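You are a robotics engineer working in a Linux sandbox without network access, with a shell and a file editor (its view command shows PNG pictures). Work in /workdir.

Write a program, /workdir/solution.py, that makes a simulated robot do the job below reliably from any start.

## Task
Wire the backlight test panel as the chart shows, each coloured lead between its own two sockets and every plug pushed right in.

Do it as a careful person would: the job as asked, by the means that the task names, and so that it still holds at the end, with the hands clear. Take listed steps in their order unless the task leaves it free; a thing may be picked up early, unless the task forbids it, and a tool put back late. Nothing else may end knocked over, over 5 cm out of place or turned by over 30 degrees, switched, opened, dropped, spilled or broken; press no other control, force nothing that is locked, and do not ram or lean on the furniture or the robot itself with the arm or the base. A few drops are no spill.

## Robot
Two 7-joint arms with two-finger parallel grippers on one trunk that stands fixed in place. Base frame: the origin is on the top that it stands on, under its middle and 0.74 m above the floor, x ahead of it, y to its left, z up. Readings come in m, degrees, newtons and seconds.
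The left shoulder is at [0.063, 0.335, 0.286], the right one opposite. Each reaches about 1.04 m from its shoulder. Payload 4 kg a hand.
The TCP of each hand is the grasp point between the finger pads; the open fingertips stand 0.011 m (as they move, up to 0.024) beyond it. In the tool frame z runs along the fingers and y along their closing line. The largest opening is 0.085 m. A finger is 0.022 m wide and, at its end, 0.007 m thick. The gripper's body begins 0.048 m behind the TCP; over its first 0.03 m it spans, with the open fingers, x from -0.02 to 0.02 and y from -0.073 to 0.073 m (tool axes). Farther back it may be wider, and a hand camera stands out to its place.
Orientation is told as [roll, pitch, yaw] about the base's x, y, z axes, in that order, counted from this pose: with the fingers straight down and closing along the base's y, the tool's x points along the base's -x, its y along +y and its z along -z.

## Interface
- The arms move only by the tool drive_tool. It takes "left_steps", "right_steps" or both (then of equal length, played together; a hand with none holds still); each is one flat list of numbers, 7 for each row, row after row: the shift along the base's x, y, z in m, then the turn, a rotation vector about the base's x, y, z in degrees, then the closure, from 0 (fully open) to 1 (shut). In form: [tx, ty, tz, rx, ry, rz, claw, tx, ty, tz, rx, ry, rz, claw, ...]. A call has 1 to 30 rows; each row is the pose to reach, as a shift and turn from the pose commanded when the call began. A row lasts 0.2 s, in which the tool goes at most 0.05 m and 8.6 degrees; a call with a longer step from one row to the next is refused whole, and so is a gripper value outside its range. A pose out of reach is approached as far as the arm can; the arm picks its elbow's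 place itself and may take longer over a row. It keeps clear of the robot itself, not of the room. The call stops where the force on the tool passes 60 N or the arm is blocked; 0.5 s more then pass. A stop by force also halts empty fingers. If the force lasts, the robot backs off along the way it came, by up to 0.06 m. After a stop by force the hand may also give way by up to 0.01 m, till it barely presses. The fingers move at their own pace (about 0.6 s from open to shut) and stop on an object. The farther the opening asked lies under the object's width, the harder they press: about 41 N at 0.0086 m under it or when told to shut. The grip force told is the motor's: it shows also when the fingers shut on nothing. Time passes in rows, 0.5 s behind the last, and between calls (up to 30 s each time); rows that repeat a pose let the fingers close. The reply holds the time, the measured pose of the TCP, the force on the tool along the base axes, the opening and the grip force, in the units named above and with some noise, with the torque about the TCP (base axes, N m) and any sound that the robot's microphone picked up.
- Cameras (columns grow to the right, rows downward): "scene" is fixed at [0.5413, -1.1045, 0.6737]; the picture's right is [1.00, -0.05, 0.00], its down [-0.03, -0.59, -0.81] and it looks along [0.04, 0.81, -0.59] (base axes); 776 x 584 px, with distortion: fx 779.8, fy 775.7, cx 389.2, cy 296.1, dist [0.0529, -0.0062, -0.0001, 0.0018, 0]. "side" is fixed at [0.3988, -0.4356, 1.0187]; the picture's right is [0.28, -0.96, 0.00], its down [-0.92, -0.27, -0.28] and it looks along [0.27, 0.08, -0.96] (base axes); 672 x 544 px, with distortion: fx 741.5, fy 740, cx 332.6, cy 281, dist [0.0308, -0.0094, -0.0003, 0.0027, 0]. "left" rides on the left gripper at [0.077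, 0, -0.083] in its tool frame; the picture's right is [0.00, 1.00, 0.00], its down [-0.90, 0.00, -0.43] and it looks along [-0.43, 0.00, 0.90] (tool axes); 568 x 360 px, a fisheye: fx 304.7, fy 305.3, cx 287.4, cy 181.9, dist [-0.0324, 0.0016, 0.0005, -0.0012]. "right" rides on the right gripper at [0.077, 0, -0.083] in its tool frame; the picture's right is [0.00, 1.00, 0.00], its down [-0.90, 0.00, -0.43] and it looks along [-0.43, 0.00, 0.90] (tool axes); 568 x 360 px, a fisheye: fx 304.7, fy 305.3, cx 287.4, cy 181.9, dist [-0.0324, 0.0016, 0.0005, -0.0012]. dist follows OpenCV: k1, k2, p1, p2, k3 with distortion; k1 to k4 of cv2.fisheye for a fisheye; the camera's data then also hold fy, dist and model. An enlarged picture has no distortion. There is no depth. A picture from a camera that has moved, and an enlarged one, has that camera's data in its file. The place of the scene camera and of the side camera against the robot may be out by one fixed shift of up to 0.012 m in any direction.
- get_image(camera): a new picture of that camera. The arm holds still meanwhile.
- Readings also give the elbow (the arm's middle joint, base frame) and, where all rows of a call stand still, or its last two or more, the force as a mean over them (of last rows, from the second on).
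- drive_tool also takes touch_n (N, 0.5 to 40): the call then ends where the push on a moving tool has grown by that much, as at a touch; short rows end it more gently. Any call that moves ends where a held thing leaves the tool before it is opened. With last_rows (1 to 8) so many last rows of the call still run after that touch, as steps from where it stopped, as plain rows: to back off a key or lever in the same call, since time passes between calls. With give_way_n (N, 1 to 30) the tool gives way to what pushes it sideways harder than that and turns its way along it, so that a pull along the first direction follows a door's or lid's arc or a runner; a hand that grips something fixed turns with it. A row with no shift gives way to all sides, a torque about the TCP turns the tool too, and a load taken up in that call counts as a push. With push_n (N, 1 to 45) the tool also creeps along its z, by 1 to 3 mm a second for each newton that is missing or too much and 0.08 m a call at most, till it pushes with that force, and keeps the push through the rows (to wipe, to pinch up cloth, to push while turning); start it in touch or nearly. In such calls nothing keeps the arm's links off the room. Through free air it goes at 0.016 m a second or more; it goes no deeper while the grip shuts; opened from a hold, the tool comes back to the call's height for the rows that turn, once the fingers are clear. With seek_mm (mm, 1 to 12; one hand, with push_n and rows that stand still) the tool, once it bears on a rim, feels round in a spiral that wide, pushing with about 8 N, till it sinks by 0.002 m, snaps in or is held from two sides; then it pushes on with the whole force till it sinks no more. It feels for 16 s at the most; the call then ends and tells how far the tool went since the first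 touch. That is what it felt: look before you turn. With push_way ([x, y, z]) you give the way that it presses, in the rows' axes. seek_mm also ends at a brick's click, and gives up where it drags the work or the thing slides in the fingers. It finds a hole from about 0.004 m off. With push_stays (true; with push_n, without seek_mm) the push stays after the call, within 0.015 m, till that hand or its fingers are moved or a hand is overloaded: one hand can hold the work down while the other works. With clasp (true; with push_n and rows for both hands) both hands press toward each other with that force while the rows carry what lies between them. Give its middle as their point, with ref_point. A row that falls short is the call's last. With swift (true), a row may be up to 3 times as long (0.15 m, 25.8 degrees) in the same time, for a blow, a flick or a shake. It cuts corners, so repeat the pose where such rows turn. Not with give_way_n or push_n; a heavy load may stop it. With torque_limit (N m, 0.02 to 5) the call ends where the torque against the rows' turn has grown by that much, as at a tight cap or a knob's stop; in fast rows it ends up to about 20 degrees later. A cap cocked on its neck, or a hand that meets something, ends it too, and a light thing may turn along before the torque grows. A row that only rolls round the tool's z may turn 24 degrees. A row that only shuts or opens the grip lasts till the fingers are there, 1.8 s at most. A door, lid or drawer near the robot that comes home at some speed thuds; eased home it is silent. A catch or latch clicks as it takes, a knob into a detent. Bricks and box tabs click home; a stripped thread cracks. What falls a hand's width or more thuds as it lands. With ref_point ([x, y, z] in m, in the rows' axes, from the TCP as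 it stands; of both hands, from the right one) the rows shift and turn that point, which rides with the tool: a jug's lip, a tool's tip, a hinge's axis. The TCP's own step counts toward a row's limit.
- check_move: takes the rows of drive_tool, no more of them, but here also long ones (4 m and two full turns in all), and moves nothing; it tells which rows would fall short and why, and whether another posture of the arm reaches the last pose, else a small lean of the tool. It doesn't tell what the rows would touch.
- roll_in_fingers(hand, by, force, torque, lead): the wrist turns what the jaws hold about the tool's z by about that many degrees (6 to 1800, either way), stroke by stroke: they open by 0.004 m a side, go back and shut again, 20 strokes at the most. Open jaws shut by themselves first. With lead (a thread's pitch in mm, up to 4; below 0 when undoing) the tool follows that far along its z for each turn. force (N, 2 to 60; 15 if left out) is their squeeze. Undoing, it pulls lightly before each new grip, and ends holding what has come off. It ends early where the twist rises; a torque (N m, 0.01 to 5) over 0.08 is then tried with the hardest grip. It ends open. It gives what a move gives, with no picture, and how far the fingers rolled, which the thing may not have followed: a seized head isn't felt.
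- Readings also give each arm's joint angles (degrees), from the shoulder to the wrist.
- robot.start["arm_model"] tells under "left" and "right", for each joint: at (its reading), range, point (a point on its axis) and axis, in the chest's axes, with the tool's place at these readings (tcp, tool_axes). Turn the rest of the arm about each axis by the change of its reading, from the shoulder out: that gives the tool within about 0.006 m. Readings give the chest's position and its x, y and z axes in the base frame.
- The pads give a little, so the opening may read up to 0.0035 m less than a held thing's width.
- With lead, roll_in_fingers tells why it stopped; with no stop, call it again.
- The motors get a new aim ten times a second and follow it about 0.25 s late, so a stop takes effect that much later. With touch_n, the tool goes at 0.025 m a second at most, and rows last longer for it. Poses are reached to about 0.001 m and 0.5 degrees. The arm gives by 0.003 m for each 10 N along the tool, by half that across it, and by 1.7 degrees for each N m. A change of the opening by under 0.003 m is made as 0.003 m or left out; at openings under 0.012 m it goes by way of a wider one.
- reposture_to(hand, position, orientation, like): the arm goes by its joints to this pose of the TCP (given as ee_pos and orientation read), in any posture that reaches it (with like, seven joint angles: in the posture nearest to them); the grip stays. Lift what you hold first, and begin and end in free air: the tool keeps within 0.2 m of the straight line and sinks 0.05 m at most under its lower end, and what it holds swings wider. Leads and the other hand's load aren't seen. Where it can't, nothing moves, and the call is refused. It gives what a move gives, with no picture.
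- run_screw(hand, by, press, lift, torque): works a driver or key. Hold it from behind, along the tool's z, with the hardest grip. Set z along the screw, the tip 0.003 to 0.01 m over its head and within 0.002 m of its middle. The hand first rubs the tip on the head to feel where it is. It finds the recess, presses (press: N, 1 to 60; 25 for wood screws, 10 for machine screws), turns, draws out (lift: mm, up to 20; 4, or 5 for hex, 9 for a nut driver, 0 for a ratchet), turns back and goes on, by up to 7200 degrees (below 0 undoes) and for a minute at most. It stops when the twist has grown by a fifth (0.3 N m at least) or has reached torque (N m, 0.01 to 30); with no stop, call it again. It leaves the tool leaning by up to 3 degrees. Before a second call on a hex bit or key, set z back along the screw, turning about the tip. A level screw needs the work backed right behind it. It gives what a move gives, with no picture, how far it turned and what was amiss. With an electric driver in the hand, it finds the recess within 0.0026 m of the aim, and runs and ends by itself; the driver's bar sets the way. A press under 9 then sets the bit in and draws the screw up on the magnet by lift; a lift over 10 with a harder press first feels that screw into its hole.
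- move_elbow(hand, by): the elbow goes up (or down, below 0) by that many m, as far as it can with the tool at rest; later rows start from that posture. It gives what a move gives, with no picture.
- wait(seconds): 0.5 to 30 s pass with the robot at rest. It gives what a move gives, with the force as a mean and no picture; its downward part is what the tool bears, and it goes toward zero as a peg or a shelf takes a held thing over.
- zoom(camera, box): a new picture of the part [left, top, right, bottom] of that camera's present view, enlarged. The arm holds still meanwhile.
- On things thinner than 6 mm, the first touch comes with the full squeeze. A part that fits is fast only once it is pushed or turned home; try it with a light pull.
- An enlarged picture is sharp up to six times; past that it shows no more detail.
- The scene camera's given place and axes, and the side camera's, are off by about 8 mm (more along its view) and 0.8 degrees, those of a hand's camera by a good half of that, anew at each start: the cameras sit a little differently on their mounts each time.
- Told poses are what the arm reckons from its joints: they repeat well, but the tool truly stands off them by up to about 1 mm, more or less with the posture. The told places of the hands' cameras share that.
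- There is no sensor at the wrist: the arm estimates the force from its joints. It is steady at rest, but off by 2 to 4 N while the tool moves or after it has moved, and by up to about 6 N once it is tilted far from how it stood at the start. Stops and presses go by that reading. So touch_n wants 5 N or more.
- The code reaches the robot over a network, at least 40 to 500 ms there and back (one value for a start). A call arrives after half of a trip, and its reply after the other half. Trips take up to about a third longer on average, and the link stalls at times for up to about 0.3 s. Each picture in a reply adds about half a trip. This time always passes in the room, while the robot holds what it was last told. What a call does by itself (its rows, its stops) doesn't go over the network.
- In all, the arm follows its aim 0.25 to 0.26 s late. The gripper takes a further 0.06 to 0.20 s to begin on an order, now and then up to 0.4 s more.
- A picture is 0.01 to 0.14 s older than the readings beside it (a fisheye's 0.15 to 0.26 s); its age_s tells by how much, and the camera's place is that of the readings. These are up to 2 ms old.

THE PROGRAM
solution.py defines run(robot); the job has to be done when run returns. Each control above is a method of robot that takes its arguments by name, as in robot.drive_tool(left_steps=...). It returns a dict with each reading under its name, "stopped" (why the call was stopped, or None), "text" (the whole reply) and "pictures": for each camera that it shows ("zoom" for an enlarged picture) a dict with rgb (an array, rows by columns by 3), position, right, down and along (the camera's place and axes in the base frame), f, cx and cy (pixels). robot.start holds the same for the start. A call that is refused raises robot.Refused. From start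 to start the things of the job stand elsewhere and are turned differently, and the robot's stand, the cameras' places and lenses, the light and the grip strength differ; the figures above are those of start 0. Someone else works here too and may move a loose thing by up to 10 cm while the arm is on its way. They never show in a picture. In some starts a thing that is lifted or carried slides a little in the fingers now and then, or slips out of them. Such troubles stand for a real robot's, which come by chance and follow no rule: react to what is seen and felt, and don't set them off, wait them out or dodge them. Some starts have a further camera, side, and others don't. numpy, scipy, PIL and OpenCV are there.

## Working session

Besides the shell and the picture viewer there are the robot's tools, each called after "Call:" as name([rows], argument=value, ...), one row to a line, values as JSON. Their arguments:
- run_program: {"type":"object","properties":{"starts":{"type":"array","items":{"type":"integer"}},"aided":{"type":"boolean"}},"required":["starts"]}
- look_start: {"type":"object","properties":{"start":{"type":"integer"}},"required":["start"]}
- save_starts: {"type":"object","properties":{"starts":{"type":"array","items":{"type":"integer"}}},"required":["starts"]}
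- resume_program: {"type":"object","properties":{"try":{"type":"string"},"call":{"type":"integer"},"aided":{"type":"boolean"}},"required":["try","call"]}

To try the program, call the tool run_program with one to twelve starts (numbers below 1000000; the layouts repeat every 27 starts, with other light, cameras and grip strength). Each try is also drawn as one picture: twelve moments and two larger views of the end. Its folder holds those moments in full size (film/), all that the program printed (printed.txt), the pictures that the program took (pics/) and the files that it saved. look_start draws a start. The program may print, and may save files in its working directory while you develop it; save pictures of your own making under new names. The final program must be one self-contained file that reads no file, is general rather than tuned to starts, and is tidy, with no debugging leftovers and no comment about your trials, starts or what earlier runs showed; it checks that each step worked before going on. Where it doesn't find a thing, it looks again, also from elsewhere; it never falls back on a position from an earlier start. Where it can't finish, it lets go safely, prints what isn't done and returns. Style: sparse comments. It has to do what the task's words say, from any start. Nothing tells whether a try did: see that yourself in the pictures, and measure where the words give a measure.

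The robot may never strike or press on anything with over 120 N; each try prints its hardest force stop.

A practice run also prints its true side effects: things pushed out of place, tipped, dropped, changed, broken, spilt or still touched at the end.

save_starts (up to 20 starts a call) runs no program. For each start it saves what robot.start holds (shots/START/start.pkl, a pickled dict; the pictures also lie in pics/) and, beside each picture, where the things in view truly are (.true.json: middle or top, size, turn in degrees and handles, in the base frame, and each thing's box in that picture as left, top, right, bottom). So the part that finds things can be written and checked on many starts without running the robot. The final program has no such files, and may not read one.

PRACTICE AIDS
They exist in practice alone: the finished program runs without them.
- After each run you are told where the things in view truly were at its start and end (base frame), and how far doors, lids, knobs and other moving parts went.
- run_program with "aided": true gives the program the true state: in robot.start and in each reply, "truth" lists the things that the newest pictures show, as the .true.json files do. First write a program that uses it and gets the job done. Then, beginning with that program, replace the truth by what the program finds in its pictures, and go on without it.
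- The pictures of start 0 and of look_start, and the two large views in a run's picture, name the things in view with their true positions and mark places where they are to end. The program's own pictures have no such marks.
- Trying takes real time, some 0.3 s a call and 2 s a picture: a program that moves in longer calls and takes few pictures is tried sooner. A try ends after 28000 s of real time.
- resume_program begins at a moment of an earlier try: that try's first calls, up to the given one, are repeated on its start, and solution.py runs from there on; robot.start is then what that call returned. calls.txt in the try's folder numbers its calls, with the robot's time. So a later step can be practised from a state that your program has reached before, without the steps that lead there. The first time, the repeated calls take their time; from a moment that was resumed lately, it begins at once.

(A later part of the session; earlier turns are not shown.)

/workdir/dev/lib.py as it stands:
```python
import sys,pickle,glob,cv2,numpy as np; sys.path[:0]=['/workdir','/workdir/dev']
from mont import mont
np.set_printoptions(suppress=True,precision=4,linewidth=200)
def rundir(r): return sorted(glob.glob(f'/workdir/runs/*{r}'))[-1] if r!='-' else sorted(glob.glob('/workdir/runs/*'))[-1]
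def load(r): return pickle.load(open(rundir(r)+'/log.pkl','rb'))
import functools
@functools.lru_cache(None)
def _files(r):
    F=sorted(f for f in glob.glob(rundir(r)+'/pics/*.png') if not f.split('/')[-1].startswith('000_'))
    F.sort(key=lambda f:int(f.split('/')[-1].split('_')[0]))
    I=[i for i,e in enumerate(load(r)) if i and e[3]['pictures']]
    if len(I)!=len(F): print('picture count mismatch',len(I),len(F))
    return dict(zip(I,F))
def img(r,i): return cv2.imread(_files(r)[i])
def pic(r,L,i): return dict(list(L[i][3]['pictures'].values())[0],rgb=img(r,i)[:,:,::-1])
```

```bash
cd /workdir/dev; python rep.py 022 | sed 's/array//g;s/[(),]//g;s/\. / /g;s/  */ /g' | cut -c1-260
```

```text
== 022_start60
 [34] free 0.0 ['yellow']
 [48] turn 87 87
 [50] turn 87 0
 [51] draw [ 9.0336 7.2342 -5.3 ] None
 [64] free 0.06 ['yellow']
 [73] both [-7 -1 -2.] [-15 -0 4.] 64 [ 8 -2 1.] [18 5 -1.] 54
 [74] both [-15 -0 -5.] [-29 0 5.] 63 [16 -7 1.] [29 5 -4.] 53
 [75] both [-23 0 -10.] [-37 -2 4.] 62 [ 25 -10 3.] [30 1 -1.] 53
 [76] both [-26 5 -21.] [-31 -1 -8.] 71 [29 -9 -3.] [29 3 -7.] 63
 [77] both [0 0 0.] [-2 -0 0.] 69 [0 0 0.] [4 2 0.] 65
 [78] both [-23 12 -5.] [-33 5 12.] 69 [ 21 -14 9.] [22 -7 7.] 59
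 [79] both [ 1 -1 2.] [-1 -1 -0.] 70 [-1 -0 1.] [3 0 1.] 56
 [88] free 0.005 []
 [92] panel [ 0.684 -0.297 0 ] -44.73521862525322

== 022_start61
 [34] free 0.0 ['yellow']
 [48] turn -87 -44
 [50] turn -87 0
 [51] draw [-6.2164 8.2071 -1.5 ] None
 [64] free 0.052 ['yellow']
 [72] both [-7 0 -2.] [-12 -1 3.] 64 [ 8 -0 1.] [12 6 -2.] 54
 [73] both [-15 1 -4.] [-25 -1 6.] 63 [17 -4 2.] [20 5 -2.] 54
 [74] both [-23 2 -9.] [-39 -2 5.] 62 [25 -7 3.] [30 5 -2.] 54
 [75] both [0 0 0.] [ 0 -0 -0.] 62 [0 0 0.] [ 3 4 -1.] 61
 [76] both [0 0 0.] [ 1 -0 -1.] 70 [0 0 0.] [1 3 0.] 64
 [77] both [-20 -3 -5.] [-38 -8 8.] 69 [30 -9 14.] [27 4 10.] 63
 [78] both [ 2 -1 0.] [ 2 1 -1.] 68 [ 1 -1 -0.] [ 0 2 -1.] 54
 [92] free 0.023 ['yellow']
 [106] turn -41 -10
 [107] turn -41 0
 [108] draw [-2.3552 8.213 -1.2 ] None
 [121] free 0.051 ['yellow']
 [129] both [-7 0 -1.] [-18 -5 2.] 64 [ 8 -3 -0.] [ 9 7 -3.] 53
 [130] both [-14 4 -3.] [-31 -4 3.] 64 [17 -6 1.] [18 4 -1.] 52
 [131] both [-22 7 -6.] [-38 -7 4.] 63 [26 -9 2.] [27 6 -3.] 52
 [132] both [-25 14 -17.] [-29 -2 -7.] 72 [ 30 -12 -3.] [ 32 3 -10.] 62
 [133] both [0 0 0.] [-4 -3 1.] 80 [0 0 0.] [-0 2 -0.] 64
 [134] both [0 0 0.] [-1 -1 0.] 78 [0 0 0.] [ 1 2 -1.] 62
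 [135] both [ 0 -1 -1.] [ 2 -1 -1.] 67 [ 5 -1 4.] [7 3 2.] 59
 [149] free 0.023 ['yellow']
 [163] turn -36 0
 [164] turn -36 0
 [165] draw [-8.1195 6.8259 1 ] None
 [173] free 0.023 ['yellow']
 [187] turn -47 -12
 [188] turn -47 0
 [189] draw [-0.2375 1.9707 2.2 ] None
 [197] free 0.023 []
 [205] both [-6 -1 -1.] [-16 -4 2.] 64 [ 8 -1 1.] [12 8 -3.] 54
 [206] both [-14 2 -3.] [-32 -3 3.] 64 [17 -6 2.] [20 6 -3.] 53
 [207] both [-19 4 -7.] [-41 -2 1.] 63 [ 29 -10 4.] [26 3 -1.] 52
 [208] both [0 0 0.] [-3 -2 1.] 73 [0 0 0.] [0 2 0.] 62
 [209] both [0 0 0.] [-2 -0 1.] 76 [0 0 0.] [-1 2 -1.] 62
 [210] both [0 0 0.] [-2 -1 0.] 73 [0 0 0.] [-1 4 -1.] 60
 [211] both [ 0 -0 0.] [ 1 -1 -0.] 68 [ 7 -2 4.] [9 5 2.] 59
 [216] panel [ 0.6957 -0.2936 0 ] -44.95742734826126

== 022_start78
 [34] free 0.0 ['yellow']
 [48] turn -87 -44
 [51] turn -87 0
 [52] draw [-6.8862 4.5913 -4.6 ] None
 [65] free 0.058 ['yellow']
 [73] both [-8 0 -2.] [-13 -4 7.] 64 [ 7 -1 -0.] [ 8 -0 -5.] 53
 [74] both [-16 3 -7.] [-28 -2 6.] 63 [16 -2 3.] [19 3 -3.] 52
 [75] both [-23 5 -11.] [-39 -1 4.] 63 [25 -5 4.] [28 3 -3.] 52
 [76] both [0 0 0.] [-1 -4 3.] 66 [0 0 0.] [-0 -1 -3.] 57
 [77] both [0 0 0.] [-2 -4 3.] 75 [0 0 0.] [-0 -1 -1.] 63
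 [78] both [-19 -0 -3.] [-38 -9 13.] 74 [31 -8 15.] [25 -2 8.] 60
 [79] both [ 1 -1 2.] [-0 -5 2.] 69 [ 1 -1 -0.] [-0 -2 -2.] 55
 [93] free 0.034 ['yellow']
 [107] turn -40 -10
 [108] turn -40 0
 [109] draw [-2.2783 4.8641 -2.9 ] None
 [117] free 0.045 ['yellow']
 [125] both [-7 -1 -0.] [-19 -8 6.] 65 [ 8 -2 1.] [ 9 1 -6.] 54
 [126] both [-14 4 -5.] [-33 -5 3.] 64 [18 -4 4.] [19 3 -3.] 53
 [127] both [-20 7 -8.] [-39 -4 5.] 64 [28 -7 5.] [27 2 -1.] 52
 [128] both [0 0 0.] [-2 -5 3.] 76 [0 0 0.] [ 1 -3 -2.] 62
 [129] both [0 0 0.] [-6 -6 5.] 79 [0 0 0.] [-1 -2 -1.] 63
 [130] both [0 0 0.] [-4 -4 7.] 80 [0 0 0.] [ 1 -3 -2.] 60
 [131] both [ 0 -1 -1.] [ 1 -4 4.] 66 [ 6 -3 3.] [ 6 -5 0.] 58
 [145] free 0.032 ['yellow']
 [159] turn -34 -9
 [160] turn -34 0
 [161] draw [-5.0402 3.352 -3.5 ] None
 [169] free 0.032 ['yellow']
 [183] turn -44 -22
 [184] turn -44 0
 [185] draw [-4.6546 4.0957 -2.5 ] None
 [193] free 0.032 ['yellow']
 [207] turn -41 -20
 [208] turn -41 0
 [209] draw [-5.9096 4.7882 -2.7 ] None
 [213] panel [ 0.6862 -0.3165 0 ] -48.72381827540158
```

```bash
cd /workdir && wc -l src.py && sed -n 1,420p src.py
```

```text
1239 src.py
"""Wires the backlight test panel as its chart shows.

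The right hand's camera is calibrated on the sockets, reads the chart and finds the plugs.
Each plug is gripped at a slant where it lies, turned upright and pushed in from the front.
"""
import itertools
from contextlib import suppress

import cv2
import numpy as np
from scipy import ndimage
from scipy.optimize import least_squares
from scipy.spatial.transform import Rotation

X, Y, UP = np.eye(3)
FINGERS_DOWN = np.diag([-1.0, 1.0, -1.0])
FULL_OPENING = 0.085
FINGER_TIP, OPEN_FINGER_TIP, FINGER_HALF = 0.024, 0.011, 0.011
WRIST_BACK, WRIST_REACH = 0.31, (0.26, 0.715)
ARM_GIVE = 0.0007

# Panel frame: origin on the table under the middle of the socket row, x along it, y to the back.
MODULE_X = (-0.15, -0.05, 0.05, 0.15)
MODULE_RGB = np.array([(65, 65, 67), (144, 143, 141), (244, 235, 201), (70, 115, 167)], float)
SOCKET_X = [middle + side for middle in MODULE_X for side in (-0.022, 0.022)]
SOCKET_NAMES = [f"{name} {pole}" for name in ("SUPPLY", "BALLAST", "METER", "STRIP") for pole in "+-"]
PANEL_TOP, COLLAR = 0.042, 0.0078
RED_MARKS = [(x, 0, PANEL_TOP) for x in SOCKET_X[::2]] + [(x, 0.062, PANEL_TOP) for x in (-0.173, -0.155)]
BOARD = ((-0.205, -0.032, 0.0), (0.205, 0.092, 0.016))
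FRONT_FOOT = np.array([0.185, -0.012, 0.0])
MODULES = ((-0.194, -0.022, 0.0), (0.194, 0.082, PANEL_TOP))
FITTINGS = ((-0.14, 0.045, 0.0), (-0.015, 0.075, 0.06))
BEHIND = ((-0.33, 0.11, 0.0), (0.33, 0.4, 0.27))

# Plug frame: origin where the pin leaves the body, z along the pin.
PIN, BODY, BOOT, BODY_HALF = 0.0165, 0.030, 0.0105, 0.006
GRIP_BACK = 0.0265
LEAD_SPAN = 0.24

HUES = {"red": (-18, 14, 0.45), "yellow": (40, 64, 0.5),
        "green": (105, 160, 0.33), "blue": (219, 240, 0.42)}


class Setback(Exception):
    """A step did not work; the job may go on after a new look."""


class OutOfReach(Setback):
    """The arm does not get to a pose."""


# ---------------------------------------------------------------- geometry

def unit(v):
    return np.asarray(v, float) / np.linalg.norm(v)


def turn(axis, degrees):
    return Rotation.from_rotvec(np.asarray(axis) * degrees, degrees=True).as_matrix()


def axes(z, x):
    """Rotation whose z is as given and whose x is as near as can be to the given one."""
    z = unit(z)
    x = unit(x - (x @ z) * z)
    return np.column_stack([x, np.cross(z, x), z])


def lattice(low, high, step):
    ticks = [np.linspace(a, b, int(np.ceil((b - a) / step - 1e-6)) + 1) for a, b in zip(low, high)]
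    return np.stack(np.meshgrid(*ticks, indexing="ij"), -1)


def gap_to_box(points, box):
    return np.maximum(np.subtract(box[0], points), np.subtract(points, box[1])).max(-1)


class Pose:
    def __init__(self, p=(0, 0, 0), R=np.eye(3)):
        self.p, self.R = np.array(p, float), R
        self.x, self.y, self.z = R.T

    def __matmul__(self, other):
        return Pose(self(other.p), self.R @ other.R)

    def __call__(self, points):
        return np.asarray(points) @ self.R.T + self.p

    def local(self, points):
        return (np.asarray(points) - self.p) @ self.R

    def inverse(self):
        return Pose(-self.p @ self.R, self.R.T)

    def shifted(self, by):
        return Pose(self.p + by, self.R)

    def nudged(self, six):
        return self @ Pose(six[:3], cv2.Rodrigues(np.array(six[3:6], float))[0])


def flat_pose(x, y, degrees):
    return Pose((x, y, 0), turn(UP, degrees))


def heading(pose):
    return np.degrees(np.arctan2(pose.x[1], pose.x[0]))


def middle_of(plug):
    return plug((0, 0, -BODY / 2))


def steps(start, goal, shift, degrees, long_way=False):
    """Poses along a straight line; the tool swings the shortest way and rolls either way round."""
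    normal = np.cross(start.z, goal.z) + 1e-12
    swing = np.degrees(np.arctan2(np.linalg.norm(normal), start.z @ goal.z))
    rest = (turn(unit(normal), swing) @ start.R).T @ goal.R
    roll = np.degrees(np.arctan2(rest[1, 0], rest[0, 0]))
    if long_way:
        roll -= np.copysign(360, roll)
    count = max(np.linalg.norm(goal.p - start.p) / shift, np.hypot(swing, roll) / degrees, 1)
    return [Pose(start.p + t * (goal.p - start.p),
                 turn(unit(normal), t * swing) @ start.R @ turn(UP, t * roll))
            for t in np.linspace(0, 1, int(np.ceil(count)) + 1)[1:]]


def grip_pose(slant, depth):
    """The tool in the plug's frame: slant to the pin, lowest finger corner depth past its axis."""
    R = axes(turn(Y, -slant) @ UP, -UP)
    return Pose((-depth, 0, -GRIP_BACK) - R @ (FINGER_HALF, 0, FINGER_TIP), R)


USUAL_HOLD = grip_pose(68, 0.0045).inverse()


def squared(held):
    """A plug's pose in the tool's frame once the pads have centred it and turned it flat."""
    return Pose(held.p * (1, 0, 1), axes(held.z * (1, 0, 1), -UP))


def raised(tool, by):
    return tool.shifted(by * unit(UP - tool.z))


def hand_points(opening):
    """Points that fill the gripper, its camera and the wrist, in the tool's frame."""
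    pad = opening / 2
    boxes = [((-0.011, pad, -0.014), (0.011, pad + 0.007, FINGER_TIP), 0.007),
             ((-0.008, pad, -0.018), (0.008, pad + 0.013, 0.014), 0.013),
             ((-0.014, pad, -0.04), (0.014, pad + 0.032, -0.02), 0.016),
             ((-0.02, 0, -0.09), (0.02, 0.068, -0.055), 0.024),
             ((-0.056, 0, -0.125), (0.1, 0.016, -0.086), 0.02),
             ((-0.04, 0, -0.18), (0.085, 0.045, -0.125), 0.03)]
    half = np.vstack([lattice(*box).reshape(-1, 3) for box in boxes])
    return np.vstack([half, half * (1, -1, 1)])


# ---------------------------------------------------------------- pictures

class View:
    def __init__(self, picture, mount_error=np.zeros(6), white=np.ones(3)):
        self.data, self.white = picture, white
        self.rgb = np.asarray(picture["rgb"], np.float32)
        told_axes = np.column_stack([picture[key] for key in ("right", "down", "along")])
        self.told = Pose(picture["position"], Rotation.from_matrix(told_axes).as_matrix())
        self.pose = self.told.nudged(mount_error)
        self.f = picture["f"]
        self.centre = np.array([picture["cx"], picture["cy"]])
        self._masks, self._edges = {}, {}

    def image_of(self, local):
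        xy = local[..., :2] / np.maximum(local[..., 2:], 1e-3)
        r = np.linalg.norm(xy, axis=-1, keepdims=True) + 1e-12
        if "dist" in self.data:
            k1, k2 = self.data["dist"][:2]
            t = np.arctan(r) if self.data.get("model") == "fisheye" else np.minimum(r, 1.5)
            xy = xy * t * (1 + k1 * t ** 2 + k2 * t ** 4) / r
        return self.centre + xy * (self.f, self.data.get("fy", self.f))

    def project(self, points):
        return self.image_of(self.pose.local(points))

    def shows(self, point):
        pixel = self.project(point)
        return np.all((pixel > 0) & (pixel < self.rgb.shape[1::-1]))

    def ray(self, pixel):
        return unit(self.pose.R @ np.append((pixel - self.centre) / self.f, 1))

    def at_height(self, pixel, z):
        ray = self.ray(pixel)
        return self.pose.p + ray * (z - self.pose.p[2]) / ray[2]

    def pixel_size(self, point):
        return self.pose.local(point)[2] / self.f

    def sample(self, points, image=None):
        """The picture's values at a two-dimensional array of points."""
        pixels = self.project(points).astype(np.float32)
        return cv2.remap(self.rgb if image is None else image, pixels, None, cv2.INTER_LINEAR)

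    def mask(self, colour):
        if not self._masks:
            smooth = cv2.GaussianBlur(self.rgb / np.float32(255 * self.white), (0, 0), 0.7)
            hue, saturation, value = cv2.split(cv2.cvtColor(smooth, cv2.COLOR_RGB2HSV))
            for name, (low, high, least) in HUES.items():
                found = ((hue - low) % 360 < high - low) & (saturation > least) & (value > 0.13)
                self._masks[name] = cv2.medianBlur(found.astype(np.uint8), 3)
        return self._masks[colour]

    def edge_distance(self, colour, near):
        """Pixels to the colour's outline, negative inside; glints and crossing cords are bridged."""
        if colour not in self._edges:
            size = int(0.007 / self.pixel_size(near)) | 1
            closed = cv2.morphologyEx(self.mask(colour), cv2.MORPH_CLOSE, np.ones((size, size)))
            others = sum(self.mask(name) for name in HUES if name != colour)
            mask = self.mask(colour) | (closed & cv2.dilate(others, np.ones((5, 5))))
            gaps, _ = ndimage.label(1 - mask)
            mask[~np.isin(gaps, gaps[cv2.distanceTransform(1 - mask, cv2.DIST_L2, 3) > size / 6])] = 1
            outside, inside = (cv2.distanceTransform(m, cv2.DIST_L2, 5) for m in (1 - mask, mask))
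            signed = np.clip(outside - inside + mask - 0.5, -500, 500)
            self._edges[colour] = cv2.GaussianBlur(signed, (0, 0), 1)
        return self._edges[colour]


def find_panel(view):
    """The likeliest rough pose of the panel in a picture, and how well it matches."""
    step = 0.004
    patch = lattice((-0.192, -0.02, PANEL_TOP), (0.192, 0.08, PANEL_TOP), step)[:, :, 0]
    x, y = patch[..., 0], patch[..., 1]
    looks = np.full(patch.shape, 70, np.float32)
    for middle, rgb in zip(MODULE_X, MODULE_RGB):
        looks[abs(x - middle) < 0.044] = rgb
        looks[np.hypot(x - middle + 0.022, y) < 0.0075] = (200, 60, 55)
        looks[np.hypot(x - middle - 0.022, y) < 0.0075] = 65
    looks[(abs(y - 0.06) < 0.009) & ((x > 0.107) | (abs(x + 0.05) < 0.03))] = 235
    looks = cv2.GaussianBlur(looks, (0, 0), 0.8)

    def match(about, reach):
        area = about(lattice((-reach, -reach, PANEL_TOP), (reach, reach, PANEL_TOP), step)[:, :, 0])
        seen = view.sample(area)
        scores = cv2.matchTemplate(vivid(seen), vivid(looks), cv2.TM_CCOEFF_NORMED)
        i, j = np.unravel_index(scores.argmax(), scores.shape)
        return scores[i, j], Pose(area[i, j] - about.R @ patch[0, 0], about.R)

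    def vivid(rgb):
        return rgb - 0.65 * rgb.mean(-1, keepdims=True)

    def best(matches):
        return max(matches, key=lambda found: found[0])

    _, pose = best(match(flat_pose(0.55, -0.25, angle), 0.6) for angle in range(-180, 1, 8))
    return best(match(flat_pose(*pose.p[:2], heading(pose) + more), 0.24) for more in range(-6, 7))


def find_socket(view, panel, index, reach):
    """The middle of an empty socket, by its silver ring, within reach of where it should be."""
    step, half = 0.00025, 20
    spot = np.array([SOCKET_X[index], 0, PANEL_TOP])
    radius = step * np.hypot(*np.mgrid[-half:half + 1, -half:half + 1])
    looks = np.where(abs(radius - 0.0027) < 0.0004, 200, 60).astype(np.float32)
    looks = cv2.GaussianBlur(looks, (0, 0), max(0.8 * view.pixel_size(panel(spot)) / step, 1))
    margin = np.array([1, 1, 0]) * (reach + half * step)
    area = panel(lattice(spot - margin, spot + margin, step)[:, :, 0])
    seen = cv2.GaussianBlur(view.sample(area)[..., 1], (0, 0), 0.7)
    scores = cv2.matchTemplate(seen, looks, cv2.TM_CCOEFF_NORMED)
    i, j = np.unravel_index(scores.argmax(), scores.shape)
    return area[i + half, j + half] if scores[i, j] > 0.68 else None


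def find_collar(view, panel, index, reach):
    """The middle of a socket with a plug in it, by the bright rim that shows round the plug."""
    rays = np.array([turn(UP, side + angle) @ -Y for side in (-90, 0, 90) for angle in range(-24, 25, 4)])
    spot = np.array([SOCKET_X[index], 0, PANEL_TOP])
    margin = (reach, reach, 0)
    places = lattice(spot - margin, spot + margin, 0.0002).reshape(-1, 1, 3)
    band = max(0.0008, 2 * view.pixel_size(panel(spot)))
    rim, inner = (view.sample(panel(places + r * rays))[..., 1] for r in (COLLAR, COLLAR - band))
    scores = np.clip(np.log((rim + 10) / (inner + 10)), -0.5, 0.5).mean(1)
    if scores.max() < 0.25:
        return None
    best = places[scores.argmax(), 0]
    good = places[scores > scores.max() - 0.03, 0]
    return panel(good[np.linalg.norm(good - best, axis=1) < 0.0015].mean(0))


def socket_sightings(views, panel, reach, filled=()):
    found = [(view, k, (find_collar if k in filled else find_socket)(view, panel, k, reach))
             for view in views for k in range(8) if view.shows(panel((SOCKET_X[k], 0, PANEL_TOP)))]
    return [sighting for sighting in found if sighting[2] is not None]


def fit_panel(panel, sightings):
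    """The panel's pose by its sockets, or None unless four of them agree."""
    if len(sightings) < 4:
        return None
    spots = np.array([(SOCKET_X[k], 0, PANEL_TOP) for _, k, _ in sightings])
    seen = np.array([point for _, _, point in sightings])

    def moved(v):
        return panel @ flat_pose(v[0] / 1000, v[1] / 1000, v[2])

    def misfit(v):
        return np.append(1000 * (moved(v)(spots) - seen), v * (0.02, 0.02, 0.1))

    pose = moved(least_squares(misfit, np.zeros(3), loss="soft_l1", f_scale=0.5).x)
    agree = np.linalg.norm(pose(spots) - seen, axis=1) < 0.002
    return pose if len(set(spots[agree, 0])) >= 4 else None


def calibrate(panel, sightings):
    """The hand camera's error on its mount, the panel's pose, and the misfit left in mm."""
    pixels = [view.project(point) for view, _, point in sightings]

    def unpack(v):
        return v[:6] / 1000, panel @ flat_pose(v[6] / 1000, v[7] / 1000, v[8])

    def misfit(v):
        error, pose = unpack(v)
        out = [v[:6] * np.repeat([0.05, 0.03], 3)]
        for (view, k, point), pixel in zip(sightings, pixels):
            local = view.told.nudged(error).local(pose((SOCKET_X[k], 0, PANEL_TOP)))
            out.append((view.image_of(local) - pixel) * view.pixel_size(point) * 1000)
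        return np.concatenate(out)

    fit = least_squares(misfit, np.zeros(9), loss="soft_l1", f_scale=0.4)
    return (*unpack(fit.x), np.percentile(abs(fit.fun), 75))


def thick_parts(view, colour, near, radius):
    """The two end pixels of each patch of the colour that a disc of this radius fits into."""
    cores = view.edge_distance(colour, near) < -radius / view.pixel_size(near)
    labels, count = ndimage.label(cores, np.ones((3, 3)))
    for label in range(1, count + 1):
        pixels = np.argwhere(labels == label)[:, ::-1]
        if len(pixels) > 3:
            middle = pixels.mean(0)
            way = np.linalg.eigh(np.cov(pixels.T))[1][:, 1]
            along = (pixels - middle) @ way
            yield np.array([middle + along.min() * way, middle + along.max() * way])


def read_chart(view, near):
    """The colour that the chart shows at each socket, or None."""
    size = view.pixel_size(near)
    dots = [(ends.mean(0), colour) for colour in HUES
            for ends in thick_parts(view, colour, near, 0.0038)
            if np.linalg.norm(ends[1] - ends[0]) * size < 0.016]
    dots.sort(key=lambda dot: dot[0][0])
    for (first, _), (last, _) in itertools.combinations(dots, 2):
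        across = unit(last - first)[::-1] * (1, -1)
        row = [dot for dot in dots if abs((dot[0] - first) @ across) * size < 0.004]
        if sorted(colour for _, colour in row) != sorted(2 * list(HUES)):
            continue
        pixels = np.array([pixel for pixel, _ in row])
        gaps = np.linalg.norm(np.diff(pixels, axis=0), axis=1)
        if gaps.max() > 2 * gaps.min():
            continue
        between = ((pixels[0::2] + pixels[1::2]) / 2).astype(int)
        boxes = cv2.blur(view.rgb, (5, 5))[between[:, 1], between[:, 0]] / view.white
        boxes *= MODULE_RGB.mean() / boxes.mean()
        order = min(itertools.permutations(range(4)),
                    key=lambda picks: np.linalg.norm(boxes[list(picks)] - MODULE_RGB))
        return [row[2 * box + side][1] for box in order for side in (0, 1)]
    return None


def plug_shape():
    """Surface points of the plug's two convex parts: the rounded body and the boot."""
    rounding = 0.0017
    ball = np.array([unit(v) for v in itertools.product((-1, 0, 1), repeat=3) if any(v)])
    flat = BODY_HALF - rounding
    corners = itertools.product((-flat, flat), (-flat, flat), (-rounding, rounding - BODY))
    ring = np.array([turn(UP, angle) @ X for angle in range(0, 360, 20)])
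    return (np.vstack([corner + rounding * ball for corner in corners]),
            np.vstack([0.004 * ring - BODY * UP, 0.0024 * ring - (BODY + BOOT) * UP]))


PLUG_SHAPE = plug_shape()


def plug_outline(view, plug):
    """Evenly spread points of the plug, in its frame, that lie on its outline in the view."""
    size = view.pixel_size(plug.p)
    rims, hulls = [], []
    for part in PLUG_SHAPE:
        pixels = view.project(plug(part)).astype(np.float32)
        loop = cv2.convexHull(pixels, returnPoints=False).ravel()
        hulls.append(pixels[loop])
        loop = np.append(loop, loop[0])
        run = np.append(0, np.linalg.norm(np.diff(pixels[loop], axis=0), axis=1).cumsum())
        ticks = np.arange(0, run[-1], 0.001 / size)
        rims.append(np.column_stack([np.interp(ticks, run, c) for c in part[loop].T]))
    return np.array([point for rim, other in zip(rims, hulls[::-1])
                     for point, pixel in zip(rim, view.project(plug(rim)))
                     if point[2] > 0.0005 - BODY - BOOT
                     and cv2.pointPolygonTest(other, tuple(pixel), False) < 0])


def fit_plug(views, colour, guess, slack, trusted=None):
    """Fits the plug's outline to the views. Slack is in mm and degrees, along and about its axes.

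    Gives the pose and the share of the outline that the pictures bear out.
    """
    scale = np.multiply(slack, np.repeat([0.001, np.pi / 180], 3))
    to_middle = Pose(-UP * BODY / 2)

    def posed(v):
        return (guess @ to_middle).nudged(v * scale) @ to_middle.inverse()

    def off_edge(v):
        plug = posed(v)
        return np.concatenate([
            1000 * view.pixel_size(guess.p) * ndimage.map_coordinates(
                view.edge_distance(colour, guess.p), view.project(plug(rim)).T[::-1],
                output=float, order=1, mode="nearest")
            for view, rim in zip(views, rims)])

    v = np.zeros(6)
```

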